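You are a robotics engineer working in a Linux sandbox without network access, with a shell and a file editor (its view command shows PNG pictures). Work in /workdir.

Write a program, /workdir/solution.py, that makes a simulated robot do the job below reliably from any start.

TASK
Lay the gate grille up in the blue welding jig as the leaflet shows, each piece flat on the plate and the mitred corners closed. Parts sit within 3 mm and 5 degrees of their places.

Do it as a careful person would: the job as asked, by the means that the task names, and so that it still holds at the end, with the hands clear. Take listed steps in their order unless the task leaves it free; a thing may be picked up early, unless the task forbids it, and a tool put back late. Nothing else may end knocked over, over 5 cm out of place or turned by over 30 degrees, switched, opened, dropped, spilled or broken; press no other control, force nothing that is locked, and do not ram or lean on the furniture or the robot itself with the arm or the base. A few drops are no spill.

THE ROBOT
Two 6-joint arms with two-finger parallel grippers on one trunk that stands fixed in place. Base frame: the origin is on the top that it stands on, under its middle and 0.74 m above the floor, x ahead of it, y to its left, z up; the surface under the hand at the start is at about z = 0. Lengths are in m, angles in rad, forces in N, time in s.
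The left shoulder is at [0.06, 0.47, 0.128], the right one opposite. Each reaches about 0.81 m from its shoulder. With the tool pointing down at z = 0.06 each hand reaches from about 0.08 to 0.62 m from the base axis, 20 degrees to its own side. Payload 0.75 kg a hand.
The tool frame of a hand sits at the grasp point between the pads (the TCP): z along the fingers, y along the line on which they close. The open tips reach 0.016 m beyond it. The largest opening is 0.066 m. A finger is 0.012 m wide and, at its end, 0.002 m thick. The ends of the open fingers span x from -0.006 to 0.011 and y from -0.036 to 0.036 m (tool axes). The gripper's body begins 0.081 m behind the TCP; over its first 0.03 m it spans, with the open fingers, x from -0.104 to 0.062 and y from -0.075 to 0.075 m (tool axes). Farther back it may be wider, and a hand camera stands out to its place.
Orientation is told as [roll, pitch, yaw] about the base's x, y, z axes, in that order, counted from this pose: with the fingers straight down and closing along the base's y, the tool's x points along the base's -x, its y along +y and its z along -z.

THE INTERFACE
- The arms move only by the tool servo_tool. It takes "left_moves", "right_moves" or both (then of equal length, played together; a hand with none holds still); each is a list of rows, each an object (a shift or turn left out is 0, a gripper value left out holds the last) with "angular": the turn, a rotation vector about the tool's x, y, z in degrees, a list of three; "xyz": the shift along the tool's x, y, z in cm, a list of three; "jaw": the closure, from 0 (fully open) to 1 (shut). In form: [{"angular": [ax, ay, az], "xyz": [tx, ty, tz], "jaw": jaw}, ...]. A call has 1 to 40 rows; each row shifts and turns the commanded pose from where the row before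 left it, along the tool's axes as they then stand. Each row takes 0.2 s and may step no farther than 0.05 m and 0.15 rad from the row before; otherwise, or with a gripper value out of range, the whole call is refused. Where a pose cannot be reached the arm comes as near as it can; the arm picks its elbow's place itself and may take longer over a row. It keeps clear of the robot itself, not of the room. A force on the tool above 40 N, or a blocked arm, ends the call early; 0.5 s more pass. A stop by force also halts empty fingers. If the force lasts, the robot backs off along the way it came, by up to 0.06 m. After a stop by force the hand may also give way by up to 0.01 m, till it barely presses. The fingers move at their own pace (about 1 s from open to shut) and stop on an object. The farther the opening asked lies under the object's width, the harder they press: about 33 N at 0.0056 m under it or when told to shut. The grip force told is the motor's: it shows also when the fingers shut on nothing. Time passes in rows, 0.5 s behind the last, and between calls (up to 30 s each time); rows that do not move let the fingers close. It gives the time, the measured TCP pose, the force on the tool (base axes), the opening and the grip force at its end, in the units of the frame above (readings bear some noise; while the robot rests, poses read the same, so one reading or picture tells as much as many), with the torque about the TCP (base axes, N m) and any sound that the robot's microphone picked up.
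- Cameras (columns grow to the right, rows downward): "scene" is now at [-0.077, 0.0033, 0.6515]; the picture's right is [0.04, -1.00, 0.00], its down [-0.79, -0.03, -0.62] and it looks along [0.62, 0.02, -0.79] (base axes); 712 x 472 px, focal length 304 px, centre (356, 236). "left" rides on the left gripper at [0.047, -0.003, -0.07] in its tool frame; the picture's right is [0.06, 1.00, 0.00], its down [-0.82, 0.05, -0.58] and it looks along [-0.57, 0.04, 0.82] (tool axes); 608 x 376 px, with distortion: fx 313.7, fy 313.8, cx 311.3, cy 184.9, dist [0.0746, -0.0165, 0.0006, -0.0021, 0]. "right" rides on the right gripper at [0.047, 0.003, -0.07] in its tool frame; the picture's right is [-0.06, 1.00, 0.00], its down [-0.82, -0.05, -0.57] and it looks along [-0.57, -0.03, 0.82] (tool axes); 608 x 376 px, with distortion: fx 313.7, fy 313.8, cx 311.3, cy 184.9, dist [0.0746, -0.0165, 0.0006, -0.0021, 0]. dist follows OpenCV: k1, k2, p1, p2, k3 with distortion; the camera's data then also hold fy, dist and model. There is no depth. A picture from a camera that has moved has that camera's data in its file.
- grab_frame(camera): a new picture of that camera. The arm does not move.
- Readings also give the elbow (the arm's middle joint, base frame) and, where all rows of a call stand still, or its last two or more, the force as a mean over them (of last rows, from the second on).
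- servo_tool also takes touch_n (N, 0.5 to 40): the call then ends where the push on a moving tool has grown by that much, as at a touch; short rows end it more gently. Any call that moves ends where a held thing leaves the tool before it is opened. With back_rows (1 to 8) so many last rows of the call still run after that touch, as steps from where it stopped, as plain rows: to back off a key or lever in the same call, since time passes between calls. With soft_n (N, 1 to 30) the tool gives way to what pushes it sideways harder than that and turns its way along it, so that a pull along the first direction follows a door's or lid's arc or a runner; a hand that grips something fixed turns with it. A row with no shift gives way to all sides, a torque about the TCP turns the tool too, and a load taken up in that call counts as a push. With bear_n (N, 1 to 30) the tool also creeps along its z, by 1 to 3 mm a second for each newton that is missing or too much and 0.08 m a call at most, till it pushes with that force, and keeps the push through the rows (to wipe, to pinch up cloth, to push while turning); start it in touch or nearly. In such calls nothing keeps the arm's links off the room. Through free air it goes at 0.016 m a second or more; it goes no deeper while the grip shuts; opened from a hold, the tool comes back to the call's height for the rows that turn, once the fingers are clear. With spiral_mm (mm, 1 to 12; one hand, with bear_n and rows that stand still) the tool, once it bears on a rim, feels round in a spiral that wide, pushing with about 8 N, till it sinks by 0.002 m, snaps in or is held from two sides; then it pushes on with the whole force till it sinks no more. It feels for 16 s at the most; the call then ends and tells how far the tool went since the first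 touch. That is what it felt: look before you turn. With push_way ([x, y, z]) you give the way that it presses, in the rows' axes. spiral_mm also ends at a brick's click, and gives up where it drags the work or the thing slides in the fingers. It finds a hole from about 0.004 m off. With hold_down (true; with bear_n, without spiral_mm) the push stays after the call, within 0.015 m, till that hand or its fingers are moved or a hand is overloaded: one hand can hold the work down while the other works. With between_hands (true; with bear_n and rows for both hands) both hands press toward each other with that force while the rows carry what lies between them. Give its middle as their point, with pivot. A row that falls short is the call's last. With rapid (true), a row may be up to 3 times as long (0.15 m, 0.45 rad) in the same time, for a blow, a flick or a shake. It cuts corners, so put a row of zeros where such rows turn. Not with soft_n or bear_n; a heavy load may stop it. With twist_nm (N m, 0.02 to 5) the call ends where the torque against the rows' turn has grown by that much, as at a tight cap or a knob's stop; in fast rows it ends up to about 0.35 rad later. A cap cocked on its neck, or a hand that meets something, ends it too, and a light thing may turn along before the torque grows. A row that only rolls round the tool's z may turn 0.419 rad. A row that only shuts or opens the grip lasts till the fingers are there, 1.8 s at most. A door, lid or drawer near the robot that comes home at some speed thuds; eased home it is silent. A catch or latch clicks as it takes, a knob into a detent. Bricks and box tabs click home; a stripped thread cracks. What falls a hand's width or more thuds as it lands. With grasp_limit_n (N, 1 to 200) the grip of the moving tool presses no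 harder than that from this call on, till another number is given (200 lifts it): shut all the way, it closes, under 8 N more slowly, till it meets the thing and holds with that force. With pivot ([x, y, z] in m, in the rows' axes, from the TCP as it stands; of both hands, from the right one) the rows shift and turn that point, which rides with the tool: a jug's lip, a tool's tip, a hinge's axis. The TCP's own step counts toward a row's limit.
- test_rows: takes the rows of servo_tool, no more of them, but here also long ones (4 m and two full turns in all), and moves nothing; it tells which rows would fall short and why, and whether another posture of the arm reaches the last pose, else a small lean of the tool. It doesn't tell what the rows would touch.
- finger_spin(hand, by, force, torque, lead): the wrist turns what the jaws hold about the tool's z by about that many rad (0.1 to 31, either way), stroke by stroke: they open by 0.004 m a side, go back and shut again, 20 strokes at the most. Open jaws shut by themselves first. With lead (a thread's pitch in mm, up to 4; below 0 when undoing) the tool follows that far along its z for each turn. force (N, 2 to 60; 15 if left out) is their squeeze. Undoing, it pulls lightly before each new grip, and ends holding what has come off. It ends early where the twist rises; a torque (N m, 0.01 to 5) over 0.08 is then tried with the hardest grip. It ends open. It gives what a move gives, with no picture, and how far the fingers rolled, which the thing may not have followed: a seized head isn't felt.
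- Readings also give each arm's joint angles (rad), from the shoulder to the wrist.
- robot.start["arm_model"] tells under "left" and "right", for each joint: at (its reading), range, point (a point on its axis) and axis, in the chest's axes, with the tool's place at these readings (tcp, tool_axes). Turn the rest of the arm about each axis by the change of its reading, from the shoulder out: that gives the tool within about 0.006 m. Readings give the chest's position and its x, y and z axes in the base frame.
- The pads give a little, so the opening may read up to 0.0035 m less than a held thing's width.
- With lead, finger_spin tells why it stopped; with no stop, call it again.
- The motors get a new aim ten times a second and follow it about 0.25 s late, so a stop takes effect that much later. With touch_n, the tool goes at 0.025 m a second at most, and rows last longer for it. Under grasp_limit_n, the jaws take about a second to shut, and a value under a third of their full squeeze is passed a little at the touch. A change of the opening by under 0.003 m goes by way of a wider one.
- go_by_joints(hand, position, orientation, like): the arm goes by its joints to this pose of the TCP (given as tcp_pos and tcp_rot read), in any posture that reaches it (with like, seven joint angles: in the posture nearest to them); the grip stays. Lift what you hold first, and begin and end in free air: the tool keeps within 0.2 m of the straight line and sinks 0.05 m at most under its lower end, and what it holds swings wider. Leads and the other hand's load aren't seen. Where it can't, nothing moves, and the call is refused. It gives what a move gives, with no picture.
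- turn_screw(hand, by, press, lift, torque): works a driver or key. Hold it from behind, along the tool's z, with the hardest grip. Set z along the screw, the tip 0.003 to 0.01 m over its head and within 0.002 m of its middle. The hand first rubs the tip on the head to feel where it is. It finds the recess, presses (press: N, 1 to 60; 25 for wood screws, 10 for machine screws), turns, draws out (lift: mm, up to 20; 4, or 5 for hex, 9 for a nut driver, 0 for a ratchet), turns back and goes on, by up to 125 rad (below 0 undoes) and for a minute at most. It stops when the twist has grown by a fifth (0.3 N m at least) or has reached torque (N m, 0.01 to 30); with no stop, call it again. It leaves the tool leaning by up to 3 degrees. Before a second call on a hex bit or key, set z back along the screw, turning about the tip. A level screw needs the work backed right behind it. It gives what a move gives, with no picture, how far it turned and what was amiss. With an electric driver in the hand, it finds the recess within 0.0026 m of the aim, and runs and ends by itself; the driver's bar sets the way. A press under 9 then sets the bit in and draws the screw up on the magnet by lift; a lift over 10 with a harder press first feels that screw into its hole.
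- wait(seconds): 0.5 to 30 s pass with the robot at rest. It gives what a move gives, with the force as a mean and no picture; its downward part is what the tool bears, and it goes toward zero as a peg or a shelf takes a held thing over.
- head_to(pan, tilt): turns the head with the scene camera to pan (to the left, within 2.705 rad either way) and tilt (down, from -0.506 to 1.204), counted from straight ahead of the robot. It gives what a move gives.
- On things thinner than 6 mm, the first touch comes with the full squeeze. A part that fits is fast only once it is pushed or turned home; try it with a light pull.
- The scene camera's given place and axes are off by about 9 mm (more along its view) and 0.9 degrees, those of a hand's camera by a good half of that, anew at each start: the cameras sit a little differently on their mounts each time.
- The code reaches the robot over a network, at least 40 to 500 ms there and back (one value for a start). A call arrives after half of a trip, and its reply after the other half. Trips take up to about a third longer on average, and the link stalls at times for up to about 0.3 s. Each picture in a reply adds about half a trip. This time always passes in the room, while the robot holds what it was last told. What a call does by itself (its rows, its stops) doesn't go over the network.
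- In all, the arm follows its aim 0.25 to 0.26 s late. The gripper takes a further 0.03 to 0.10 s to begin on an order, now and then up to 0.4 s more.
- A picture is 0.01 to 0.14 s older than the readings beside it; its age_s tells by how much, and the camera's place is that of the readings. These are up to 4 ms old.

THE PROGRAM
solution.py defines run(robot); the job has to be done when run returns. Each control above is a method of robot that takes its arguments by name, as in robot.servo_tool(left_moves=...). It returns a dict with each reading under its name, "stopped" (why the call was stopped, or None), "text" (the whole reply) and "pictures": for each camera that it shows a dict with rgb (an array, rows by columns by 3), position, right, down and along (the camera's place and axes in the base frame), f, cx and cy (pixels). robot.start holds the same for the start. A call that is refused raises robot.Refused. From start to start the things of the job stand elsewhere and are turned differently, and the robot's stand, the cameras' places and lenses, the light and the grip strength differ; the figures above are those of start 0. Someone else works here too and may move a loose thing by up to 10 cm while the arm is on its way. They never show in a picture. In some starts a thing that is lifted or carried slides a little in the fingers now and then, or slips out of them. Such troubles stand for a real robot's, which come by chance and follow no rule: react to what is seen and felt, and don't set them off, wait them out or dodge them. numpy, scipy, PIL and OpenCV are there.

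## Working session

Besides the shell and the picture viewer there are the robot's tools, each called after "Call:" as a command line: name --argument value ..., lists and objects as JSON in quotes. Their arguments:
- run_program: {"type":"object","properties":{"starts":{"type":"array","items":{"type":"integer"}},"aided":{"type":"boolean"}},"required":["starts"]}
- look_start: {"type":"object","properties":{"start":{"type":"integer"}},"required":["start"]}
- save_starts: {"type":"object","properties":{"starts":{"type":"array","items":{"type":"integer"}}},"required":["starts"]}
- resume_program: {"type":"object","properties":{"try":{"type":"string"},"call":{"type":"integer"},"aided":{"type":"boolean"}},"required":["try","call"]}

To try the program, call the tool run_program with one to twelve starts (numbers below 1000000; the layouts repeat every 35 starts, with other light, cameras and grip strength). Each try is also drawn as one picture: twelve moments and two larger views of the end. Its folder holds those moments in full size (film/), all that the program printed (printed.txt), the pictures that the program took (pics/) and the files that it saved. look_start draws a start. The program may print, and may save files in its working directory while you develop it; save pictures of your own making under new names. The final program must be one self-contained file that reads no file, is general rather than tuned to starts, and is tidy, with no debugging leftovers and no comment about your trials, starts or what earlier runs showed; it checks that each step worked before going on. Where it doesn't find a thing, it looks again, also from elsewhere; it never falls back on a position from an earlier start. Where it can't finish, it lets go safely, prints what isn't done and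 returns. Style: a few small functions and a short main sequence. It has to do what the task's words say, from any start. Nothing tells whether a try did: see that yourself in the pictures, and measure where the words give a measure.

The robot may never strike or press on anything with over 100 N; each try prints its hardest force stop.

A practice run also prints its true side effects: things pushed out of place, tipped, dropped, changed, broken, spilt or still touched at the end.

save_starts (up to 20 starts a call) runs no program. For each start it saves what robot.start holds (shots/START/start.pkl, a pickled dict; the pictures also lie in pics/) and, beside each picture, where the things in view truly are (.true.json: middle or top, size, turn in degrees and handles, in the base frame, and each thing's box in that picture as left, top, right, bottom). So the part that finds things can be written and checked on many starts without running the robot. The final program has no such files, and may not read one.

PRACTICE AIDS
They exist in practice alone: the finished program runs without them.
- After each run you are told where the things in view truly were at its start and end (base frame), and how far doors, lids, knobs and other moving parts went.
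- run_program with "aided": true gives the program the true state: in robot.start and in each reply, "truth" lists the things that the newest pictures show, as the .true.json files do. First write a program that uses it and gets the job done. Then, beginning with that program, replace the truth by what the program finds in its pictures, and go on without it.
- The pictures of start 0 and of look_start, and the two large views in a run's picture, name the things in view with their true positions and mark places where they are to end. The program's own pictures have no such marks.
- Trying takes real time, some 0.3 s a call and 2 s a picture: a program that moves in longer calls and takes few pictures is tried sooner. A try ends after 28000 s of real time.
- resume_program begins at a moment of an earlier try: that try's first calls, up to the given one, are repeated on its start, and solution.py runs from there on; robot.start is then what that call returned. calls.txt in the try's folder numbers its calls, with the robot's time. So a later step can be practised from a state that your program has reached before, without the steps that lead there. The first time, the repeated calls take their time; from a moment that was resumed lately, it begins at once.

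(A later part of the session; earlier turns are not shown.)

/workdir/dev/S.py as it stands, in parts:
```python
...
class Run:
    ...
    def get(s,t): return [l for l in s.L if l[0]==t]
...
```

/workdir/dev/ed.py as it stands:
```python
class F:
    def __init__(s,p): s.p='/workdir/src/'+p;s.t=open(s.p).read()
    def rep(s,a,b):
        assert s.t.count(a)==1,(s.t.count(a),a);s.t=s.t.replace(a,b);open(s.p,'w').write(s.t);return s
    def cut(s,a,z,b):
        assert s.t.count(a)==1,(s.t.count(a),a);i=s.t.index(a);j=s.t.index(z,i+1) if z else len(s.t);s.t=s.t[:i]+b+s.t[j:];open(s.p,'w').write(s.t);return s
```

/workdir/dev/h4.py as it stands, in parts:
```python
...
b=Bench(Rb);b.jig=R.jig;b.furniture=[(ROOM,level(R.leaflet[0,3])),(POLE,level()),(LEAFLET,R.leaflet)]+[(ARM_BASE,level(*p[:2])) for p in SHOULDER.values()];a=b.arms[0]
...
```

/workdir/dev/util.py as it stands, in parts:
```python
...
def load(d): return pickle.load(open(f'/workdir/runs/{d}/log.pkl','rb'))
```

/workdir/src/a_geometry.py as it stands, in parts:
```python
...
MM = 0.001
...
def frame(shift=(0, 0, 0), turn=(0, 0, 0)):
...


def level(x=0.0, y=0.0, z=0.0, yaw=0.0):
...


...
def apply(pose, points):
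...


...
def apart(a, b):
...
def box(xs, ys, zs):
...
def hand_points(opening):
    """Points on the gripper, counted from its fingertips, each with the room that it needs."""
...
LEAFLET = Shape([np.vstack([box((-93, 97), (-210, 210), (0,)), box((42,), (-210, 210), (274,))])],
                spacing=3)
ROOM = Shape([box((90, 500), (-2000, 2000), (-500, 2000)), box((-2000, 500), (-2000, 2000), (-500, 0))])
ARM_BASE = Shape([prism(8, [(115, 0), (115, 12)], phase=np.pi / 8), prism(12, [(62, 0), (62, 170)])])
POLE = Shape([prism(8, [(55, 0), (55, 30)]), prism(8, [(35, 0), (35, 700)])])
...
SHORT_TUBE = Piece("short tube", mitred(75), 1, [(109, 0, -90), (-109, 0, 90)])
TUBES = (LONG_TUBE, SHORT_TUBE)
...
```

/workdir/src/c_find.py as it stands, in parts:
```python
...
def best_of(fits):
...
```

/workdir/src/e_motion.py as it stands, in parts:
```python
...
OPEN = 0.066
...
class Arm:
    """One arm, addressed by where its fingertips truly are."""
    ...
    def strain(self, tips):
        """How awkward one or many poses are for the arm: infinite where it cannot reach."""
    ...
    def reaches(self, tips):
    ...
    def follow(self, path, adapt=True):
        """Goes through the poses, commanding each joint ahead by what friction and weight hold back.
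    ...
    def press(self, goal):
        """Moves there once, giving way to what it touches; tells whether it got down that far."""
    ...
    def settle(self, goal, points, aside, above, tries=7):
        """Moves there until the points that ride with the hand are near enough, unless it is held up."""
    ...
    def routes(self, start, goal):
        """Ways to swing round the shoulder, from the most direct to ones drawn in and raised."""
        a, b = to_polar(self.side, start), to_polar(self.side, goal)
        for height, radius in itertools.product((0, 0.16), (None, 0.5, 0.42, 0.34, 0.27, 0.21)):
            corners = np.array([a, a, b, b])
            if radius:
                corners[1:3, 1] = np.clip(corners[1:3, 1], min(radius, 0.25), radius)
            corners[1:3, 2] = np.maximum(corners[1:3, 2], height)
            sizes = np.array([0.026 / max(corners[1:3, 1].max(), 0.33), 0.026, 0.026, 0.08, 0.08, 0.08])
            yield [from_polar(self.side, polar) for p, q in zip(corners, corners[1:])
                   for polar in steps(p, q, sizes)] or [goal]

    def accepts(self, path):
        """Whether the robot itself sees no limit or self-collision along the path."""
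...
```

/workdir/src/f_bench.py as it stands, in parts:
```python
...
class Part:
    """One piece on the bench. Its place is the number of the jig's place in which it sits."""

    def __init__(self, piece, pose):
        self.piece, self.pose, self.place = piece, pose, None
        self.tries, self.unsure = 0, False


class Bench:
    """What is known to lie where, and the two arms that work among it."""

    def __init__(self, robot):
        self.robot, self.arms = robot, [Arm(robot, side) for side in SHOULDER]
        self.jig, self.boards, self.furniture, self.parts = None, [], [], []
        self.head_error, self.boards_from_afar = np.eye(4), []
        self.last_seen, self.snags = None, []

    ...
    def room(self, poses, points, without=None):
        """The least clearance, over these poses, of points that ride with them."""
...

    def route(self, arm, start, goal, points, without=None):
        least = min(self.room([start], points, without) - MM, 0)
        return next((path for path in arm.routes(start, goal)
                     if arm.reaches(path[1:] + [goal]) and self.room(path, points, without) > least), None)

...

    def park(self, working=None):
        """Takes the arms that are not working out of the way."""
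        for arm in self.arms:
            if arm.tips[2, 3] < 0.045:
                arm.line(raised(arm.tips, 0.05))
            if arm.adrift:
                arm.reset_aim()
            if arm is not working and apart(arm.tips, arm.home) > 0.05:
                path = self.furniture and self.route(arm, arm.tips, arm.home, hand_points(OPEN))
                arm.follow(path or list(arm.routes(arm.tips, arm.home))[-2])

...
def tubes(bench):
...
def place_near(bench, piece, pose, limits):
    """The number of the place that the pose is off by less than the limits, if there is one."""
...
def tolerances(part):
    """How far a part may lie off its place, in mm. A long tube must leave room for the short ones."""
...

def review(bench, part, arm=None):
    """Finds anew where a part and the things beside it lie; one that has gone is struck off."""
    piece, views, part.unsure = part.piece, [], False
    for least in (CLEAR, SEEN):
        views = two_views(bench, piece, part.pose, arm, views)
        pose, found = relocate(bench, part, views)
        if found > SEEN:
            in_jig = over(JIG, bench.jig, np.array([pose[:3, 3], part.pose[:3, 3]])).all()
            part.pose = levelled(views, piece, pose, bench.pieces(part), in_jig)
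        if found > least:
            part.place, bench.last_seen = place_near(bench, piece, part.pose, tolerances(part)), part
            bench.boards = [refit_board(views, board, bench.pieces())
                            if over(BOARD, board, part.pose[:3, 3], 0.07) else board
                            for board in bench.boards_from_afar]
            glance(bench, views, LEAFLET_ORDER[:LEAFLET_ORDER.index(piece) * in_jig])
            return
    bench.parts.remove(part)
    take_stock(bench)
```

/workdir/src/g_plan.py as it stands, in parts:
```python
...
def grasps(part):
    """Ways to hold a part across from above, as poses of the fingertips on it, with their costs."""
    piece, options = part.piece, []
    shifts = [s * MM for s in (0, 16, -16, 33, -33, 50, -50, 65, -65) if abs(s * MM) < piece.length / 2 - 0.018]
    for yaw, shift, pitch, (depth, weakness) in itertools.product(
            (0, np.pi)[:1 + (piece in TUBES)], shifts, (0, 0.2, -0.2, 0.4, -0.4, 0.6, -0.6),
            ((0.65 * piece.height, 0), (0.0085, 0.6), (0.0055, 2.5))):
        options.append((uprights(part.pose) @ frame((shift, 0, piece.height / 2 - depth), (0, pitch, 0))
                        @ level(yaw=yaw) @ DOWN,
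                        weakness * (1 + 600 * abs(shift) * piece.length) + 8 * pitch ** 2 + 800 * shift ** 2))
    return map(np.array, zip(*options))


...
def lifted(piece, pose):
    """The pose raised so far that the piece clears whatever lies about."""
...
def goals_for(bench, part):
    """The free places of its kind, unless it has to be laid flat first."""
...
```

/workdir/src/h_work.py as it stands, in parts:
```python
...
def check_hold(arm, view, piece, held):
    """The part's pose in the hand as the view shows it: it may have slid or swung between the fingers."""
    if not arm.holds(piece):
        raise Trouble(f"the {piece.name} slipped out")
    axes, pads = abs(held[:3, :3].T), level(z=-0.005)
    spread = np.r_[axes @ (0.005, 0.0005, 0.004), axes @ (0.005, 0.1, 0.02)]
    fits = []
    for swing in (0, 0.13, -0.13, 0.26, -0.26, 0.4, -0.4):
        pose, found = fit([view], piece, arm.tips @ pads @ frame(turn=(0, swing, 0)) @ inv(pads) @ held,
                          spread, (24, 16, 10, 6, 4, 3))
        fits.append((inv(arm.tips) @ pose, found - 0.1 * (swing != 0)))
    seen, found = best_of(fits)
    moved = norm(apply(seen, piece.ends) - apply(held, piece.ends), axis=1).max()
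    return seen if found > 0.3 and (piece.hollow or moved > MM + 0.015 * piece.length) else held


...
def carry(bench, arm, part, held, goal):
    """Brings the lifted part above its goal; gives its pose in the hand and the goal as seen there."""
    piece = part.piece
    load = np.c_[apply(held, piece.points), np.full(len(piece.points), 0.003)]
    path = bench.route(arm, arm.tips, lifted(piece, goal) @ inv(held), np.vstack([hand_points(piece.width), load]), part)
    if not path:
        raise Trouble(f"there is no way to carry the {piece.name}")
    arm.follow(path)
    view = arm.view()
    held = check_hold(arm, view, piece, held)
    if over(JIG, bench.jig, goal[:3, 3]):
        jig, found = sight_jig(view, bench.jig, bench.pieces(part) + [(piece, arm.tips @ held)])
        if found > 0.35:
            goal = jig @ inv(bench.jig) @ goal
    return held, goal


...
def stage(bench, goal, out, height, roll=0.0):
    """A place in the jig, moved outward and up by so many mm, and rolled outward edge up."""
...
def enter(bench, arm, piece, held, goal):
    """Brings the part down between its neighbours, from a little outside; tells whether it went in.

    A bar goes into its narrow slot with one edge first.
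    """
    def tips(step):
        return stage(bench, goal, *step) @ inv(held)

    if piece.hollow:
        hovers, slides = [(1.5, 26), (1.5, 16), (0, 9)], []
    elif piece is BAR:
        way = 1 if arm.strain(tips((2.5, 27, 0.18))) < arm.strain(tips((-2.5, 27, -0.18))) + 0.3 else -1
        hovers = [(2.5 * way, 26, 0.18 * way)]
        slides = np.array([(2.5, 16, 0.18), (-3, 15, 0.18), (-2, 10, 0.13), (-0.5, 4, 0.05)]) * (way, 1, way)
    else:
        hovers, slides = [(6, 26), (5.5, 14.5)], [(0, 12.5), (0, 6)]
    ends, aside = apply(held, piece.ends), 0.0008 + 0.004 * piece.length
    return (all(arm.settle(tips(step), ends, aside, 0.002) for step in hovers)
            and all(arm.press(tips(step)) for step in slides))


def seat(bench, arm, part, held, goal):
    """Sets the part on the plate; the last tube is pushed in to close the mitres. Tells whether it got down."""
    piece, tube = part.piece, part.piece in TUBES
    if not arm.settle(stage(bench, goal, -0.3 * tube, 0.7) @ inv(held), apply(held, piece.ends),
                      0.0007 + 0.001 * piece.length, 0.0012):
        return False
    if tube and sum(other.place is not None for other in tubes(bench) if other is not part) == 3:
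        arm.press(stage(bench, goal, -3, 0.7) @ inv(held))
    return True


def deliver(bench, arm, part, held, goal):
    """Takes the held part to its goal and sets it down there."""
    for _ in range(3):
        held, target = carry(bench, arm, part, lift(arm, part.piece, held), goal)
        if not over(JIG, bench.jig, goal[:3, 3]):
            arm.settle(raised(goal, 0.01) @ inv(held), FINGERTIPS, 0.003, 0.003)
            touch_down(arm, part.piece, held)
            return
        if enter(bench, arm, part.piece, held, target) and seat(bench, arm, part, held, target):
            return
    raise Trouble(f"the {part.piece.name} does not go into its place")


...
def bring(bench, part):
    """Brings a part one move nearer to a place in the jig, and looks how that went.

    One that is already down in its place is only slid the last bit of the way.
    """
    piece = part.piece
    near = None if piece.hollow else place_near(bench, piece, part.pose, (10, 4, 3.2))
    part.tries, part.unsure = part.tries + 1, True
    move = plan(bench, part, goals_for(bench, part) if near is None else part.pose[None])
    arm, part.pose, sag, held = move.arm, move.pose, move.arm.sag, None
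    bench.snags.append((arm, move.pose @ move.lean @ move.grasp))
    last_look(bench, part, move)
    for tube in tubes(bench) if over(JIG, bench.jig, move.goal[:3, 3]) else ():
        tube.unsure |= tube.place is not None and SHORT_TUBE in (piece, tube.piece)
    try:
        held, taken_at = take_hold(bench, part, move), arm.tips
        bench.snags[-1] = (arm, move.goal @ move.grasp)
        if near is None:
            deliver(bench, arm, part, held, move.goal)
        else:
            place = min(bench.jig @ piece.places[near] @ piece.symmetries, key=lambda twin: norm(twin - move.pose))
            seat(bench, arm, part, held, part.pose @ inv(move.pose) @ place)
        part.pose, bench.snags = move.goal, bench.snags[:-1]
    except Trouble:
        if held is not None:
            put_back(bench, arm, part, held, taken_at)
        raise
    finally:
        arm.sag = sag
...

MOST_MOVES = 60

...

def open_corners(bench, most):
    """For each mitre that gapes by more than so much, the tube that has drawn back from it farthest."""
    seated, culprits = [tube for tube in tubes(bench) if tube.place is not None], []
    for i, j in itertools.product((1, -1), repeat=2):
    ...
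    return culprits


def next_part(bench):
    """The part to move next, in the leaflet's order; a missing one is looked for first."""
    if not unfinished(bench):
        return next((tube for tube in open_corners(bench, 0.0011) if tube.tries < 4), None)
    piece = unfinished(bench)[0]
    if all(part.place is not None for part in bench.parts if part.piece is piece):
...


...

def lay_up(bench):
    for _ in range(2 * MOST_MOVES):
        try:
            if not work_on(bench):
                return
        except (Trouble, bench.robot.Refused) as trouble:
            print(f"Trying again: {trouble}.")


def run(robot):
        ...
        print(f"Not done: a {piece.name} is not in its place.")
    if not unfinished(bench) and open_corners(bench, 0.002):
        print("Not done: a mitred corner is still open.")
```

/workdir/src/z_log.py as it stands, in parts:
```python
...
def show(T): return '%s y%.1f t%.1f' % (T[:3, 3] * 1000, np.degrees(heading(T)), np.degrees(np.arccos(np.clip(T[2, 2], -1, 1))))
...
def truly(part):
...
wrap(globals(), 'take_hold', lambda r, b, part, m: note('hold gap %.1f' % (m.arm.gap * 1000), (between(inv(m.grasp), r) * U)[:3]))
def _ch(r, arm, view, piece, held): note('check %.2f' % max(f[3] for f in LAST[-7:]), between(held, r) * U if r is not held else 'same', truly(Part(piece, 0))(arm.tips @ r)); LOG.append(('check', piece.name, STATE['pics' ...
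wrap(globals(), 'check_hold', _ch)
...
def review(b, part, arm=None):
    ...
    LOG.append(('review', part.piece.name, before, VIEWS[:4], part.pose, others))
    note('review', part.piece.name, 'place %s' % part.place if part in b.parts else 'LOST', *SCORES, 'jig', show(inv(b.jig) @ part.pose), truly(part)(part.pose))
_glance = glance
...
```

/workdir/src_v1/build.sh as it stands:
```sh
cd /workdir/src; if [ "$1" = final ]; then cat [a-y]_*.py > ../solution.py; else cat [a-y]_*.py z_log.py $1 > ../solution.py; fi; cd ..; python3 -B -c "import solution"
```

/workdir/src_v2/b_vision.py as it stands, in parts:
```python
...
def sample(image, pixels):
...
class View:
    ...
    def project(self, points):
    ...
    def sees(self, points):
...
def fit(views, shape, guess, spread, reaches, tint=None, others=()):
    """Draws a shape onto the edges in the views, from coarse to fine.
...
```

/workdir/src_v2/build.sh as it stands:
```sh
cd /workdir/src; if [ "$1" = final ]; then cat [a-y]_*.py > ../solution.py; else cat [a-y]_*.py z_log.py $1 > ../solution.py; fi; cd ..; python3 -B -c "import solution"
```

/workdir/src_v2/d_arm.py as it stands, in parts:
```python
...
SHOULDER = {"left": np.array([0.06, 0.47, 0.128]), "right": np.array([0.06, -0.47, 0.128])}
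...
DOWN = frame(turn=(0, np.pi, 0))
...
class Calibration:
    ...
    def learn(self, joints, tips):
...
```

View /workdir/view/a.png

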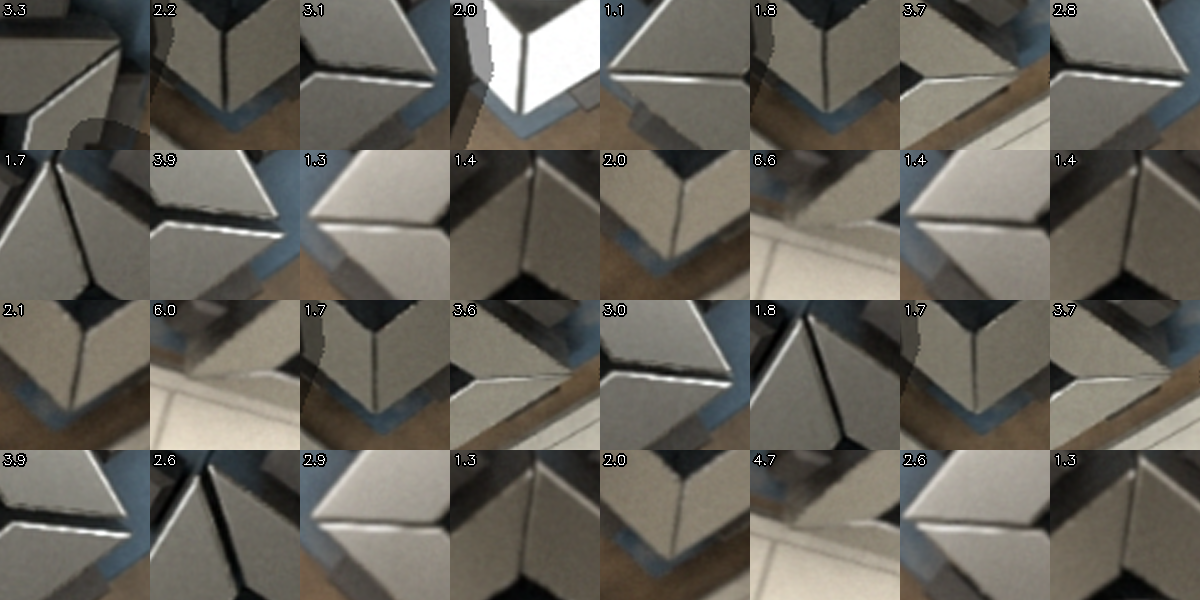

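```bash
cd /workdir && cp -r src src_v3 && cd dev && python3 - <<'E'
from ed import F
e=F('e_motion.py')
e.rep('''        for height, radius in itertools.product((0, 0.16), (None, 0.5, 0.42, 0.34, 0.27, 0.21)):
            corners = np.array([a, a, b, b])
''','''        for bearing, height, radius in itertools.product((np.pi, 1.1), (0, 0.16), (None, 0.5, 0.42, 0.34, 0.27, 0.21)):
            corners = np.array([a, a, b, b])
            corners[1:3, 0] = np.clip(corners[1:3, 0], -bearing, bearing)
''')
f=F('f_bench.py')
f.cut('''    """One piece on the bench. Its place''','class Bench','''    """One piece on the bench.

    Its slot is the number of the jig's place in which it lies, and so is its place if it lies
    there exactly. A short tube also has the widest gap at its mitres.
    """

    def __init__(self, piece, pose):
        self.piece, self.pose, self.slot, self.place = piece, pose, None, None
        self.gap, self.tries, self.unsure = 0.0, 0, False


''')
f.cut('    def route(self','    def park','''    def routes(self, arm, goal, points, without=None):
        """The ways to the goal on which points that ride with the hand touch nothing."""
        least = min(self.room([arm.tips], points, without) - MM, 0)
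        return (path for path in arm.routes(arm.tips, goal)
                if arm.reaches(path[1:] + [goal]) and self.room(path, points, without) > least)

    def travel(self, arm, goal):
        """Takes an empty hand through free air; tells whether there was a way."""
        self.park(arm)
        for path in itertools.islice(self.routes(arm, goal, hand_points(OPEN)), 0, 12, 5):
            if arm.accepts(path):
                arm.follow(path)
                return True
        return False

''')
f.rep('self.furniture and self.route(arm, arm.tips, arm.home, hand_points(OPEN))','self.furniture and next(self.routes(arm, arm.home, hand_points(OPEN)), None)')
f.rep('''def review(bench, part, arm=None):''','''def mitre_gap(views, pose, end):
    """The gap at one end of a short tube, from the dark line that it shows between the bevels."""
    across, widths = np.arange(-6, 6.01, 0.1), []
    mitre = pose @ level(end * (SHORT_TUBE.length - SHORT_TUBE.width) / 2, 0, SHORT_TUBE.height / 2, -end * np.pi / 4)
    points = apply(mitre, box(across, np.linspace(-6, 6, 9), (0,)) * MM)
    for view in views:
        if view.sees(points).all():
            shades = np.exp(sample(view.tones, view.project(points).reshape(len(across), -1, 2))[..., 0]).mean(1)
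            darkness = np.linspace(shades[0], shades[-1], len(shades)) - shades
            widths.append(0.1 * (darkness > darkness.max() / 2).sum())
    return max(min(widths, default=0) - 0.8, 0) * MM


def review(bench, part, arm=None):''')
f.rep('''            part.place, bench.last_seen = place_near(bench, piece, part.pose, tolerances(part)), part
''','''            part.place, bench.last_seen = place_near(bench, piece, part.pose, tolerances(part)), part
            part.slot = None if piece.hollow else place_near(bench, piece, part.pose, (10, 4, 3.2))
            if piece is SHORT_TUBE and part.place is not None:
                part.gap = max(mitre_gap(views, part.pose, end) for end in (1, -1))
''')
g=F('g_plan.py')
g.rep('''    for yaw, shift, pitch, (depth, weakness) in itertools.product(
            (0, np.pi)[:1 + (piece in TUBES)], shifts, (0, 0.2, -0.2, 0.4, -0.4, 0.6, -0.6),
            ((0.65 * piece.height, 0), (0.0085, 0.6), (0.0055, 2.5))):
''','''    depths = list(zip((0.65 * piece.height, 0.0085, 0.0055), (0, 0.6, 2.5) if part.slot is None else (1.5, 0, 0.3)))
    for yaw, shift, pitch, (depth, drawback) in itertools.product(
            (0, np.pi)[:1 + (piece in TUBES)], shifts, (0, 0.2, -0.2, 0.4, -0.4, 0.6, -0.6), depths):
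''').rep('weakness * (1','drawback * (1')
h=F('h_work.py')
h.cut('''    fits = []
    for swing''','''    moved = norm''','''    fits = [fit([view], piece, arm.tips @ held, spread, (10, 6, 4, 3))]
    for swing in (0, 0.13, -0.13, 0.26, -0.26, 0.4, -0.4):
        pose, found = fit([view], piece, arm.tips @ pads @ frame(turn=(0, swing, 0)) @ inv(pads) @ held,
                          spread, (24, 16, 10, 6, 4, 3))
        fits.append((pose, found - (0.08 if piece.hollow else 0.2)))
    pose, found = best_of(fits)
    seen = inv(arm.tips) @ pose
''').rep('found > 0.3 and (piece.hollow','found > 0.25 and (piece.hollow')
h.rep('''    path = bench.route(arm, arm.tips, lifted(piece, goal) @ inv(held), np.vstack([hand_points(piece.width), load]), part)
''','''    points = np.vstack([hand_points(piece.width), load])
    path = next(bench.routes(arm, lifted(piece, goal) @ inv(held), points, part), None)
''')
h.rep('''    A bar goes into its narrow slot with one edge first.
    """
    def tips(step):
        return stage(bench, goal, *step) @ inv(held)

''','''    A bar goes into its narrow slot with one edge first. What rests on an edge is swayed off it.
    """
    def tips(step):
        return stage(bench, goal, *step) @ inv(held)

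    def slide(out, *rest):
        return any(arm.press(tips((out + sway, *rest))) for sway in (0, 3, -3, 4.5, -4.5))

''').rep('all(arm.press(tips(step)) for step in slides))','all(slide(*step) for step in slides))')
h.cut('''    """Sets the part on the plate;''','def deliver','''    """Sets the part on the plate; tells whether it got down. The last short tube closes the mitres."""
    piece = part.piece
    if part.place is None and not arm.settle(stage(bench, goal, -0.5 * (piece is SHORT_TUBE), 0.7) @ inv(held),
                                             apply(held, piece.ends), 0.0007 + 0.001 * piece.length, 0.0012):
        return False
    if piece is SHORT_TUBE and sum(other.place is not None for other in tubes(bench) if other is not part) == 3:
        arm.press(stage(bench, goal, -4, 0.7) @ inv(held))
    return True


''')
h.rep('''    near = None if piece.hollow else place_near(bench, piece, part.pose, (10, 4, 3.2))
''','').rep('goals_for(bench, part) if near is None else','goals_for(bench, part) if part.slot is None else').rep('        if near is None:','        if part.slot is None:').rep('piece.places[near] @','piece.places[part.slot] @')
h.cut('def open_corners','def next_part','''def widest_gap(bench):
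    return max(part.gap for part in bench.parts)


''')
h.rep('''        return next((tube for tube in open_corners(bench, 0.0011) if tube.tries < 4), None)
''','''        shorts = [part for part in bench.parts if part.piece is SHORT_TUBE]
        outermost = max(shorts, key=lambda tube: apart(tube.pose, bench.jig))
        return outermost if widest_gap(bench) > MM and bench.pushes < MOST_PUSHES else None
''').rep('MOST_MOVES = 60','MOST_STEPS, MOST_PUSHES = 160, 4').rep('range(2 * MOST_MOVES)','range(MOST_STEPS)')
h.rep('''    """The part to move next, in the leaflet's order; a missing one is looked for first."""''','''    """The part to move next, in the leaflet's order; a missing one is looked for first.

    While a mitre of the full frame gapes, it is the short tube that lies farthest out.
    """''')
h.rep('''    part.tries, part.unsure = part.tries + 1, True
''','''    part.tries, part.unsure = part.tries + 1, True
    bench.pushes += part.place is not None
''')
h.rep('''        lay_up(bench)
        bench.park()
    except (Trouble, robot.Refused) as trouble:
        print(f"Giving up: {trouble}.")
''','''        lay_up(bench)
    except (Trouble, robot.Refused) as trouble:
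        print(f"Giving up: {trouble}.")
    with contextlib.suppress(Trouble, robot.Refused):
        bench.park()
''').rep('open_corners(bench, 0.002)','widest_gap(bench) > 0.002')
z=F('z_log.py')
z.rep("show(inv(b.jig) @ part.pose), truly(part)(part.pose))","show(inv(b.jig) @ part.pose), 'gap%.1f' % (part.gap * 1000) if part.gap else '', truly(part)(part.pose))").rep('LAST[-7:]','LAST[-8:]')
E
cd .. && sh src/build.sh && cat dev/h4.py; grep -n "\.route(" src/*.py dev/p1.py
```

```text
from S import *
R=Run('017_start189');ims=[]
for _,name,pid,held,r,tips in R.get('check'):
    if pid==128:
        v=R.view(pid);LEAFLET_ORDER=()
        for T in (held,r): ims.append(draw(v,[(BAR,tips@T)],2)[:,400:900])
tile(ims,2)
import pickle
class Rb: start=pickle.load(open('/workdir/shots/0/start.pkl','rb'))
b=Bench(Rb);b.jig=R.jig;b.furniture=[(ROOM,level(R.leaflet[0,3])),(POLE,level()),(LEAFLET,R.leaflet)]+[(ARM_BASE,level(*p[:2])) for p in SHOULDER.values()];a=b.arms[0]
for l in R.get('learn')[:14]:
    if l[1]=='left': a.calibration.learn(l[2],l[3])
for x,y,w in ((121,-9,-90),(121,-9,-30),(121,-9,0),(141,-88,-28),(141,-88,-118),(141,-88,61)):
    for back in (.025,0):
        g=level(x*MM,y*MM,.0565,np.radians(w))@DOWN@frame((back,0,0))
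        print(x,w,back,'%.1f'%a.strain(g),'%.0f'%(b.room([g],hand_points(OPEN))*1000),b.route(a,a.home,g,hand_points(OPEN)) is not None,end='; ')
dev/p1.py:41:                o+=arm.side[0].upper()+c+('' if b.route(arm,lifted(k,a)@g,lifted(k,z)@g,pts,p) else 'NOROUTE')
```

```bash
cd /workdir/dev && python3 - <<'E'
from ed import F
F('f_bench.py').rep('self.last_seen, self.snags = None, []','self.last_seen, self.snags, self.pushes = None, [], 0')
E
cat > h4.py <<'E'
from S import *
R=Run('017_start189')
import pickle
class Rb: start=pickle.load(open('/workdir/shots/0/start.pkl','rb'))
b=Bench(Rb);b.jig=R.jig;b.furniture=[(ROOM,level(R.leaflet[0,3])),(POLE,level()),(LEAFLET,R.leaflet)]+[(ARM_BASE,level(*p[:2])) for p in SHOULDER.values()];a=b.arms[0]
for l in R.get('learn')[:14]:
    if l[1]=='left': a.calibration.learn(l[2],l[3])
for x,y,w in ((121,-9,-90),(121,-9,-30),(121,-9,0),(141,-88,-28),(141,-88,-118),(141,-88,61)):
    for back in (.025,0):
        g=level(x*MM,y*MM,.0565,np.radians(w))@DOWN@frame((back,0,0))
        Arm.tips=a.home;n=len(list(b.routes(a,g,hand_points(OPEN))));Arm.tips=g;m=len(list(b.routes(a,a.home,hand_points(OPEN))))
        print(x,w,back,'%.1f'%a.strain(g),'%.0f'%(b.room([g],hand_points(OPEN))*1000),n,m,end='; ')
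E
OMP_NUM_THREADS=1 python3 h4.py; cd ..; sh src/build.sh
```

```text
121 -90 0.025 0.0 5 7 7; 121 -90 0 0.0 8 7 7; 121 -30 0.025 0.1 -13 0 11; 121 -30 0 0.1 11 7 7; 121 0 0.025 0.1 -7 0 11; 121 0 0 0.1 16 14 14; 141 -28 0.025 0.1 36 7 7; 141 -28 0 0.2 44 7 7; 141 -118 0.025 0.1 48 7 7; 141 -118 0 0.2 48 7 7; 141 61 0.025 inf 47 0 9; 141 61 0 0.2 50 9 9; 
```

Call:
run_program --starts '[195,210,214,215,216,217,218,219,234]' --aided true

```text
start 195: the program ran to its end; ended at 1571 s after 767 calls; force stops 0; side effects: none; picture: runs/018_start195/film.png
truly, at the start (base frame, m): blue welding jig middle [0.335, -0.04, 0.012], turned -90.0 degrees; grille ring middle [0.385, -0.505, 0.01], turned -103.0 degrees; grille ring middle [0.189, -0.383, 0.01], turned 68.0 degrees; grille ring middle [0.268, -0.477, 0.02], turned -132.0 degrees; grille ring middle [0.389, -0.332, 0.025], turned -3.0 degrees; grille diamond middle [0.386, -0.432, 0.025], turned 37.0 degrees; grille diamond middle [0.494, -0.439, 0.01], turned -177.0 degrees; grille bar middle [0.185, -0.208, 0.008], turned -116.0 degrees; grille bar middle [0.486, -0.344, 0.008], turned 62.0 degrees; long mitred tube middle [0.18, 0.277, 0.01], turned 102.0 degrees; long mitred tube middle [0.308, 0.255, 0.025], turned -90.0 degrees; short mitred tube middle [0.362, 0.255, 0.025], turned -90.0 degrees; short mitred tube middle [0.476, 0.318, 0.019], turned 50.0 degrees; ring board middle [0.335, -0.335, 0.008], turned -90.0 degrees; leaflet middle [0.55, -0.04, 0.133], turned -90.0 degrees; tube board middle [0.335, 0.255, 0.008], turned -90.0 degrees
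truly, at the end (base frame, m): blue welding jig middle [0.335, -0.04, 0.012], turned -90.0 degrees; grille ring middle [0.363, -0.111, 0.022], turned -24.0 degrees; grille ring middle [0.307, -0.111, 0.022], turned 101.0 degrees; grille ring middle [0.363, 0.031, 0.022], turned -69.0 degrees; grille ring middle [0.308, 0.032, 0.022], turned 41.0 degrees; grille diamond middle [0.308, -0.04, 0.022], turned 135.0 degrees; grille diamond middle [0.362, -0.04, 0.022], turned -135.0 degrees; grille bar middle [0.334, -0.004, 0.02], turned 180.0 degrees; grille bar middle [0.335, -0.076, 0.02], turned -180.0 degrees; long mitred tube middle [0.269, -0.039, 0.022], turned 90.0 degrees; long mitred tube middle [0.401, -0.039, 0.022], turned 90.0 degrees; short mitred tube middle [0.335, 0.069, 0.022], turned -180.0 degrees; short mitred tube middle [0.335, -0.148, 0.022], turned 0.0 degrees
Trying again: right arm: stopped in row 6 (right hand): the held thing left the tool.

start 210: the program ran to its end; ended at 1620 s after 824 calls; force stops 0; side effects: none; picture: runs/018_start210/film.png
truly, at the start (base frame, m): blue welding jig middle [0.335, 0.01, 0.012], turned -90.0 degrees; grille ring middle [0.198, -0.385, 0.01], turned 157.0 degrees; grille ring middle [0.265, -0.24, 0.025], turned -74.0 degrees; grille ring middle [0.378, -0.183, 0.025], turned -70.0 degrees; grille ring middle [0.492, -0.382, 0.01], turned -131.0 degrees; grille diamond middle [0.28, -0.461, 0.01], turned -8.0 degrees; grille diamond middle [0.355, -0.407, 0.025], turned 136.0 degrees; grille bar middle [0.163, -0.253, 0.008], turned 104.0 degrees; grille bar middle [0.401, -0.305, 0.023], turned 75.0 degrees; long mitred tube middle [0.163, 0.216, 0.01], turned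 101.0 degrees; long mitred tube middle [0.302, 0.365, 0.025], turned 97.0 degrees; short mitred tube middle [0.495, 0.341, 0.01], turned 142.0 degrees; short mitred tube middle [0.369, 0.333, 0.025], turned -88.0 degrees; ring board middle [0.335, -0.285, 0.008], turned -90.0 degrees; tube board middle [0.327, 0.305, 0.008], turned -89.0 degrees; leaflet middle [0.55, 0.01, 0.133], turned -90.0 degrees
truly, at the end (base frame, m): blue welding jig middle [0.335, 0.01, 0.012], turned -90.0 degrees; grille ring middle [0.362, 0.082, 0.022], turned -33.0 degrees; grille ring middle [0.308, 0.082, 0.022], turned -54.0 degrees; grille ring middle [0.363, -0.061, 0.022], turned -67.0 degrees; grille ring middle [0.307, -0.061, 0.022], turned -96.0 degrees; grille diamond middle [0.362, 0.009, 0.022], turned -45.0 degrees; grille diamond middle [0.308, 0.01, 0.022], turned 135.0 degrees; grille bar middle [0.335, 0.047, 0.02], turned 179.0 degrees; grille bar middle [0.335, -0.026, 0.02], turned 0.0 degrees; long mitred tube middle [0.27, 0.011, 0.022], turned -90.0 degrees; long mitred tube middle [0.401, 0.011, 0.022], turned 90.0 degrees; short mitred tube middle [0.335, -0.098, 0.022], turned 0.0 degrees; short mitred tube middle [0.336, 0.12, 0.022], turned -180.0 degrees
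Trying again: right arm: stopped in row 10 (right hand): the held thing left the tool.
Trying again: right arm: stopped in row 9 (right hand): the held thing left the tool.
Trying again: right arm: stopped in row 8 (right hand): the held thing left the tool.

start 214: the program ran to its end; ended at 1624 s after 835 calls; force stops 0; side effects: none; picture: runs/018_start214/film.png
truly, at the start (base frame, m): blue welding jig middle [0.335, 0.01, 0.012], turned -90.0 degrees; grille ring middle [0.175, -0.137, 0.01], turned -28.0 degrees; grille ring middle [0.266, -0.262, 0.025], turned -86.0 degrees; grille ring middle [0.382, -0.18, 0.025], turned -5.0 degrees; grille ring middle [0.175, -0.221, 0.01], turned 11.0 degrees; grille diamond middle [0.155, -0.059, 0.01], turned -164.0 degrees; grille diamond middle [0.163, -0.345, 0.01], turned 163.0 degrees; grille bar middle [0.343, -0.445, 0.008], turned -172.0 degrees; grille bar middle [0.481, -0.311, 0.008], turned 126.0 degrees; long mitred tube middle [0.172, 0.246, 0.01], turned -79.0 degrees; long mitred tube middle [0.255, 0.407, 0.025], turned -98.0 degrees; short mitred tube middle [0.358, 0.308, 0.025], turned -91.0 degrees; short mitred tube middle [0.461, 0.323, 0.022], turned 11.0 degrees; tube board middle [0.331, 0.308, 0.008], turned -91.0 degrees; ring board middle [0.335, -0.285, 0.008], turned -90.0 degrees; leaflet middle [0.55, 0.01, 0.133], turned -90.0 degrees
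truly, at the end (base frame, m): blue welding jig middle [0.335, 0.01, 0.012], turned -90.0 degrees; grille ring middle [0.362, 0.082, 0.022], turned 45.0 degrees; grille ring middle [0.308, 0.081, 0.022], turned -70.0 degrees; grille ring middle [0.363, -0.061, 0.022], turned -19.0 degrees; grille ring middle [0.308, -0.061, 0.022], turned 12.0 degrees; grille diamond middle [0.362, 0.009, 0.022], turned -135.0 degrees; grille diamond middle [0.308, 0.01, 0.022], turned 135.0 degrees; grille bar middle [0.335, -0.026, 0.02], turned 180.0 degrees; grille bar middle [0.335, 0.046, 0.02], turned 1.0 degrees; long mitred tube middle [0.401, 0.01, 0.022], turned 90.0 degrees; long mitred tube middle [0.269, 0.011, 0.022], turned -90.0 degrees; short mitred tube middle [0.335, 0.119, 0.022], turned -180.0 degrees; short mitred tube middle [0.334, -0.098, 0.022], turned 0.0 degrees
Trying again: the ring is not where it was.
Trying again: the short tube is not where it was.

start 215: the program ran to its end; ended at 1949 s after 1045 calls; force stops 0; side effects: none; picture: runs/018_start215/film.png
truly, at the start (base frame, m): blue welding jig middle [0.335, 0.01, 0.012], turned -90.0 degrees; grille ring middle [0.181, -0.004, 0.01], turned -8.0 degrees; grille ring middle [0.376, -0.396, 0.025], turned 78.0 degrees; grille ring middle [0.399, -0.197, 0.025], turned -7.0 degrees; grille ring middle [0.292, -0.448, 0.01], turned 173.0 degrees; grille diamond middle [0.204, -0.267, 0.01], turned 9.0 degrees; grille diamond middle [0.468, -0.419, 0.01], turned -178.0 degrees; grille bar middle [0.199, -0.358, 0.008], turned -105.0 degrees; grille bar middle [0.157, -0.2, 0.008], turned -164.0 degrees; long mitred tube middle [0.256, 0.381, 0.025], turned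 -96.0 degrees; long mitred tube middle [0.308, 0.305, 0.025], turned -90.0 degrees; short mitred tube middle [0.165, 0.297, 0.01], turned 50.0 degrees; short mitred tube middle [0.409, 0.404, 0.025], turned -69.0 degrees; ring board middle [0.335, -0.285, 0.008], turned -90.0 degrees; leaflet middle [0.551, 0.024, 0.133], turned -90.0 degrees; tube board middle [0.335, 0.305, 0.008], turned -90.0 degrees
truly, at the end (base frame, m): blue welding jig middle [0.335, 0.01, 0.012], turned -90.0 degrees; grille ring middle [0.307, 0.081, 0.022], turned 7.0 degrees; grille ring middle [0.362, 0.081, 0.022], turned 121.0 degrees; grille ring middle [0.363, -0.061, 0.022], turned -36.0 degrees; grille ring middle [0.308, -0.061, 0.022], turned -173.0 degrees; grille diamond middle [0.308, 0.01, 0.022], turned 45.0 degrees; grille diamond middle [0.362, 0.01, 0.022], turned 135.0 degrees; grille bar middle [0.335, -0.026, 0.02], turned -180.0 degrees; grille bar middle [0.335, 0.045, 0.02], turned 0.0 degrees; long mitred tube middle [0.401, 0.009, 0.022], turned 90.0 degrees; long mitred tube middle [0.269, 0.01, 0.022], turned -90.0 degrees; short mitred tube middle [0.335, 0.118, 0.022], turned -180.0 degrees; short mitred tube middle [0.335, -0.098, 0.022], turned 0.0 degrees

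start 216: the program ran to its end; ended at 1838 s after 1028 calls; force stops 0; side effects: none; picture: runs/018_start216/film.png
truly, at the start (base frame, m): blue welding jig middle [0.335, 0.16, 0.012], turned -90.0 degrees; grille ring middle [0.173, 0.038, 0.01], turned -39.0 degrees; grille ring middle [0.471, -0.258, 0.01], turned 82.0 degrees; grille ring middle [0.36, -0.281, 0.019], turned -122.0 degrees; grille ring middle [0.396, -0.177, 0.025], turned -34.0 degrees; grille diamond middle [0.204, -0.093, 0.01], turned 173.0 degrees; grille diamond middle [0.472, -0.13, 0.01], turned -88.0 degrees; grille bar middle [0.42, -0.065, 0.023], turned -90.0 degrees; grille bar middle [0.209, -0.225, 0.008], turned -95.0 degrees; long mitred tube middle [0.254, 0.455, 0.025], turned -90.0 degrees; long mitred tube middle [0.299, 0.436, 0.025], turned 95.0 degrees; short mitred tube middle [0.438, 0.458, 0.025], turned 162.0 degrees; short mitred tube middle [0.178, 0.339, 0.01], turned -66.0 degrees; ring board middle [0.335, -0.135, 0.008], turned -90.0 degrees; tube board middle [0.335, 0.455, 0.008], turned -90.0 degrees; leaflet middle [0.55, 0.16, 0.133], turned -90.0 degrees
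truly, at the end (base frame, m): blue welding jig middle [0.335, 0.16, 0.012], turned -90.0 degrees; grille ring middle [0.308, 0.231, 0.022], turned -9.0 degrees; grille ring middle [0.307, 0.089, 0.022], turned 113.0 degrees; grille ring middle [0.363, 0.089, 0.022], turned 84.0 degrees; grille ring middle [0.363, 0.232, 0.022], turned 38.0 degrees; grille diamond middle [0.362, 0.16, 0.022], turned 135.0 degrees; grille diamond middle [0.308, 0.16, 0.022], turned -45.0 degrees; grille bar middle [0.335, 0.125, 0.02], turned 0.0 degrees; grille bar middle [0.336, 0.196, 0.02], turned 1.0 degrees; long mitred tube middle [0.269, 0.161, 0.022], turned -90.0 degrees; long mitred tube middle [0.4, 0.16, 0.022], turned 90.0 degrees; short mitred tube middle [0.335, 0.269, 0.022], turned 180.0 degrees; short mitred tube middle [0.334, 0.052, 0.022], turned 0.0 degrees; tube board middle [0.335, 0.455, 0.008], turned -90.0 degrees
Trying again: right arm: stopped in row 6 (right hand): the held thing left the tool.

start 217: the program ran to its end; ended at 2193 s after 1129 calls; force stops 0; side effects: none; picture: runs/018_start217/film.png
truly, at the start (base frame, m): blue welding jig middle [0.335, 0.11, 0.012], turned -90.0 degrees; grille ring middle [0.264, -0.129, 0.025], turned -134.0 degrees; grille ring middle [0.181, 0.035, 0.01], turned -10.0 degrees; grille ring middle [0.361, -0.337, 0.018], turned -3.0 degrees; grille ring middle [0.178, -0.314, 0.01], turned 159.0 degrees; grille diamond middle [0.273, -0.304, 0.025], turned 11.0 degrees; grille diamond middle [0.333, -0.22, 0.025], turned -119.0 degrees; grille bar middle [0.506, -0.19, 0.008], turned 35.0 degrees; grille bar middle [0.489, -0.29, 0.016], turned -31.0 degrees; long mitred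 tube middle [0.207, 0.413, 0.021], turned 115.0 degrees; long mitred tube middle [0.308, 0.405, 0.025], turned -90.0 degrees; short mitred tube middle [0.506, 0.403, 0.01], turned 129.0 degrees; short mitred tube middle [0.416, 0.405, 0.025], turned -90.0 degrees; ring board middle [0.335, -0.185, 0.008], turned -90.0 degrees; leaflet middle [0.55, 0.11, 0.133], turned -90.0 degrees; tube board middle [0.335, 0.405, 0.008], turned -90.0 degrees
truly, at the end (base frame, m): blue welding jig middle [0.335, 0.11, 0.012], turned -90.0 degrees; grille ring middle [0.363, 0.039, 0.022], turned -165.0 degrees; grille ring middle [0.308, 0.181, 0.022], turned 20.0 degrees; grille ring middle [0.363, 0.181, 0.022], turned 99.0 degrees; grille ring middle [0.308, 0.039, 0.022], turned -113.0 degrees; grille diamond middle [0.362, 0.11, 0.022], turned -135.0 degrees; grille diamond middle [0.308, 0.11, 0.022], turned -135.0 degrees; grille bar middle [0.336, 0.074, 0.02], turned -180.0 degrees; grille bar middle [0.336, 0.145, 0.02], turned 0.0 degrees; long mitred tube middle [0.401, 0.111, 0.022], turned 90.0 degrees; long mitred tube middle [0.269, 0.111, 0.022], turned -90.0 degrees; short mitred tube middle [0.336, 0.002, 0.022], turned -1.0 degrees; short mitred tube middle [0.336, 0.219, 0.022], turned -179.0 degrees; tube board middle [0.335, 0.405, 0.008], turned -90.0 degrees
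Trying again: the long tube is not where it was.
Trying again: there is no way to carry the long tube.

start 218: the program ran to its end; ended at 1985 s after 1233 calls; force stops 0; side effects: none; picture: runs/018_start218/film.png
truly, at the start (base frame, m): blue welding jig middle [0.285, -0.04, 0.012], turned -90.0 degrees; grille ring middle [0.111, -0.2, 0.01], turned -4.0 degrees; grille ring middle [0.249, -0.34, 0.025], turned -26.0 degrees; grille ring middle [0.252, -0.509, 0.01], turned -28.0 degrees; grille ring middle [0.455, -0.402, 0.01], turned 88.0 degrees; grille diamond middle [0.448, -0.32, 0.01], turned 16.0 degrees; grille diamond middle [0.124, -0.358, 0.01], turned 46.0 degrees; grille bar middle [0.346, -0.366, 0.023], turned -76.0 degrees; grille bar middle [0.334, -0.503, 0.017], turned 108.0 degrees; long mitred tube middle [0.124, 0.287, 0.018], turned 127.0 degrees; long mitred tube middle [0.258, 0.255, 0.025], turned -90.0 degrees; short mitred tube middle [0.312, 0.255, 0.025], turned -90.0 degrees; short mitred tube middle [0.411, 0.27, 0.01], turned -93.0 degrees; leaflet middle [0.5, -0.04, 0.133], turned -90.0 degrees; tube board middle [0.285, 0.255, 0.008], turned -90.0 degrees; ring board middle [0.285, -0.335, 0.008], turned -90.0 degrees
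truly, at the end (base frame, m): blue welding jig middle [0.285, -0.04, 0.012], turned -90.0 degrees; grille ring middle [0.313, -0.112, 0.022], turned -34.0 degrees; grille ring middle [0.313, 0.032, 0.022], turned 124.0 degrees; grille ring middle [0.257, -0.112, 0.022], turned 45.0 degrees; grille ring middle [0.258, 0.032, 0.022], turned 132.0 degrees; grille diamond middle [0.258, -0.041, 0.022], turned 135.0 degrees; grille diamond middle [0.312, -0.041, 0.022], turned 135.0 degrees; grille bar middle [0.284, -0.076, 0.02], turned -180.0 degrees; grille bar middle [0.285, -0.005, 0.02], turned 179.0 degrees; long mitred tube middle [0.133, 0.124, 0.01], turned 90.0 degrees; long mitred tube middle [0.219, -0.04, 0.022], turned -90.0 degrees; short mitred tube middle [0.312, 0.255, 0.025], turned -90.0 degrees; short mitred tube middle [0.411, 0.27, 0.01], turned -93.0 degrees
Trying again: the diamond does not go into its place.
Trying again: right arm: stopped in row 21 (right hand): the held thing left the tool.
Trying again: the fingers do not get down beside the bar.
Trying again: right arm: stopped in row 1 (right hand): the held thing left the tool.
Trying again: there is no way to carry the long tube.
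Trying again: there is no way to carry the long tube.
Trying again: there is no way to carry the long tube.
Trying again: there is no way to carry the long tube.
Trying again: left arm: fell short.
Trying again: left arm: fell short.
Trying again: there is no way to carry the long tube.
Trying again: there is no way to the long tube.
Trying again: there is no way to the long tube.
Not done: a long tube is not in its place.
Not done: a short tube is not in its place.

start 219: the program ran to its end; ended at 1593 s after 807 calls; force stops 0; side effects: none; picture: runs/018_start219/film.png
truly, at the start (base frame, m): blue welding jig middle [0.273, 0.001, 0.012], turned -5.0 degrees; grille ring middle [0.174, -0.222, 0.01], turned -165.0 degrees; grille ring middle [0.283, -0.47, 0.01], turned 44.0 degrees; grille ring middle [0.259, -0.252, 0.025], turned -110.0 degrees; grille ring middle [0.338, -0.371, 0.025], turned -112.0 degrees; grille diamond middle [0.202, -0.341, 0.01], turned 11.0 degrees; grille diamond middle [0.414, -0.438, 0.018], turned -127.0 degrees; grille bar middle [0.51, -0.399, 0.008], turned 6.0 degrees; grille bar middle [0.423, -0.322, 0.023], turned -93.0 degrees; long mitred tube middle [0.162, 0.274, 0.01], turned -67.0 degrees; long mitred tube middle [0.308, 0.305, 0.025], turned -90.0 degrees; short mitred tube middle [0.362, 0.305, 0.025], turned -90.0 degrees; short mitred tube middle [0.459, 0.306, 0.01], turned -86.0 degrees; tube board middle [0.335, 0.305, 0.008], turned -90.0 degrees; leaflet middle [0.55, 0.01, 0.133], turned -90.0 degrees; ring board middle [0.335, -0.285, 0.008], turned -90.0 degrees
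truly, at the end (base frame, m): blue welding jig middle [0.273, 0.001, 0.012], turned -5.0 degrees; grille ring middle [0.205, 0.035, 0.022], turned -155.0 degrees; grille ring middle [0.341, -0.033, 0.022], turned 96.0 degrees; grille ring middle [0.2, -0.021, 0.022], turned -86.0 degrees; grille ring middle [0.346, 0.022, 0.022], turned 166.0 degrees; grille diamond middle [0.276, 0.028, 0.022], turned 40.0 degrees; grille diamond middle [0.271, -0.026, 0.022], turned -50.0 degrees; grille bar middle [0.309, -0.003, 0.02], turned 85.0 degrees; grille bar middle [0.237, 0.004, 0.02], turned -96.0 degrees; long mitred tube middle [0.267, -0.064, 0.022], turned -5.0 degrees; long mitred tube middle [0.278, 0.067, 0.022], turned 175.0 degrees; short mitred tube middle [0.165, 0.011, 0.022], turned -95.0 degrees; short mitred tube middle [0.381, -0.007, 0.022], turned 85.0 degrees
Trying again: there is no way to carry the long tube.

start 234: the program ran to its end; ended at 2047 s after 1225 calls; force stops 0; side effects: none; picture: runs/018_start234/film.png
truly, at the start (base frame, m): blue welding jig middle [0.285, 0.06, 0.012], turned -90.0 degrees; grille ring middle [0.129, -0.004, 0.01], turned -166.0 degrees; grille ring middle [0.217, -0.399, 0.01], turned 158.0 degrees; grille ring middle [0.248, -0.125, 0.025], turned 167.0 degrees; grille ring middle [0.354, -0.312, 0.025], turned -139.0 degrees; grille diamond middle [0.243, -0.304, 0.025], turned -33.0 degrees; grille diamond middle [0.133, -0.324, 0.01], turned 83.0 degrees; grille bar middle [0.108, -0.187, 0.008], turned -174.0 degrees; grille bar middle [0.459, -0.259, 0.008], turned 20.0 degrees; long mitred tube middle [0.114, 0.347, 0.02], turned -175.0 degrees; long mitred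 tube middle [0.258, 0.355, 0.025], turned -90.0 degrees; short mitred tube middle [0.312, 0.355, 0.025], turned -90.0 degrees; short mitred tube middle [0.427, 0.348, 0.02], turned 142.0 degrees; leaflet middle [0.5, 0.06, 0.133], turned -90.0 degrees; ring board middle [0.285, -0.235, 0.008], turned -90.0 degrees; tube board middle [0.285, 0.355, 0.008], turned -90.0 degrees
truly, at the end (base frame, m): blue welding jig middle [0.285, 0.06, 0.012], turned -90.0 degrees; grille ring middle [0.258, 0.132, 0.022], turned -137.0 degrees; grille ring middle [0.257, -0.011, 0.022], turned 172.0 degrees; grille ring middle [0.312, -0.011, 0.022], turned 151.0 degrees; grille ring middle [0.313, 0.131, 0.022], turned -49.0 degrees; grille diamond middle [0.312, 0.06, 0.022], turned -46.0 degrees; grille diamond middle [0.258, 0.06, 0.022], turned -45.0 degrees; grille bar middle [0.285, 0.095, 0.02], turned 0.0 degrees; grille bar middle [0.285, 0.024, 0.02], turned 0.0 degrees; long mitred tube middle [0.35, 0.061, 0.022], turned 90.0 degrees; long mitred tube middle [0.219, 0.061, 0.022], turned -90.0 degrees; short mitred tube middle [0.284, 0.169, 0.022], turned 180.0 degrees; short mitred tube middle [0.284, -0.048, 0.022], turned 0.0 degrees
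Trying again: left arm: stopped in row 24 (left hand): the arm was blocked.
Trying again: the long tube is not where it was.
```

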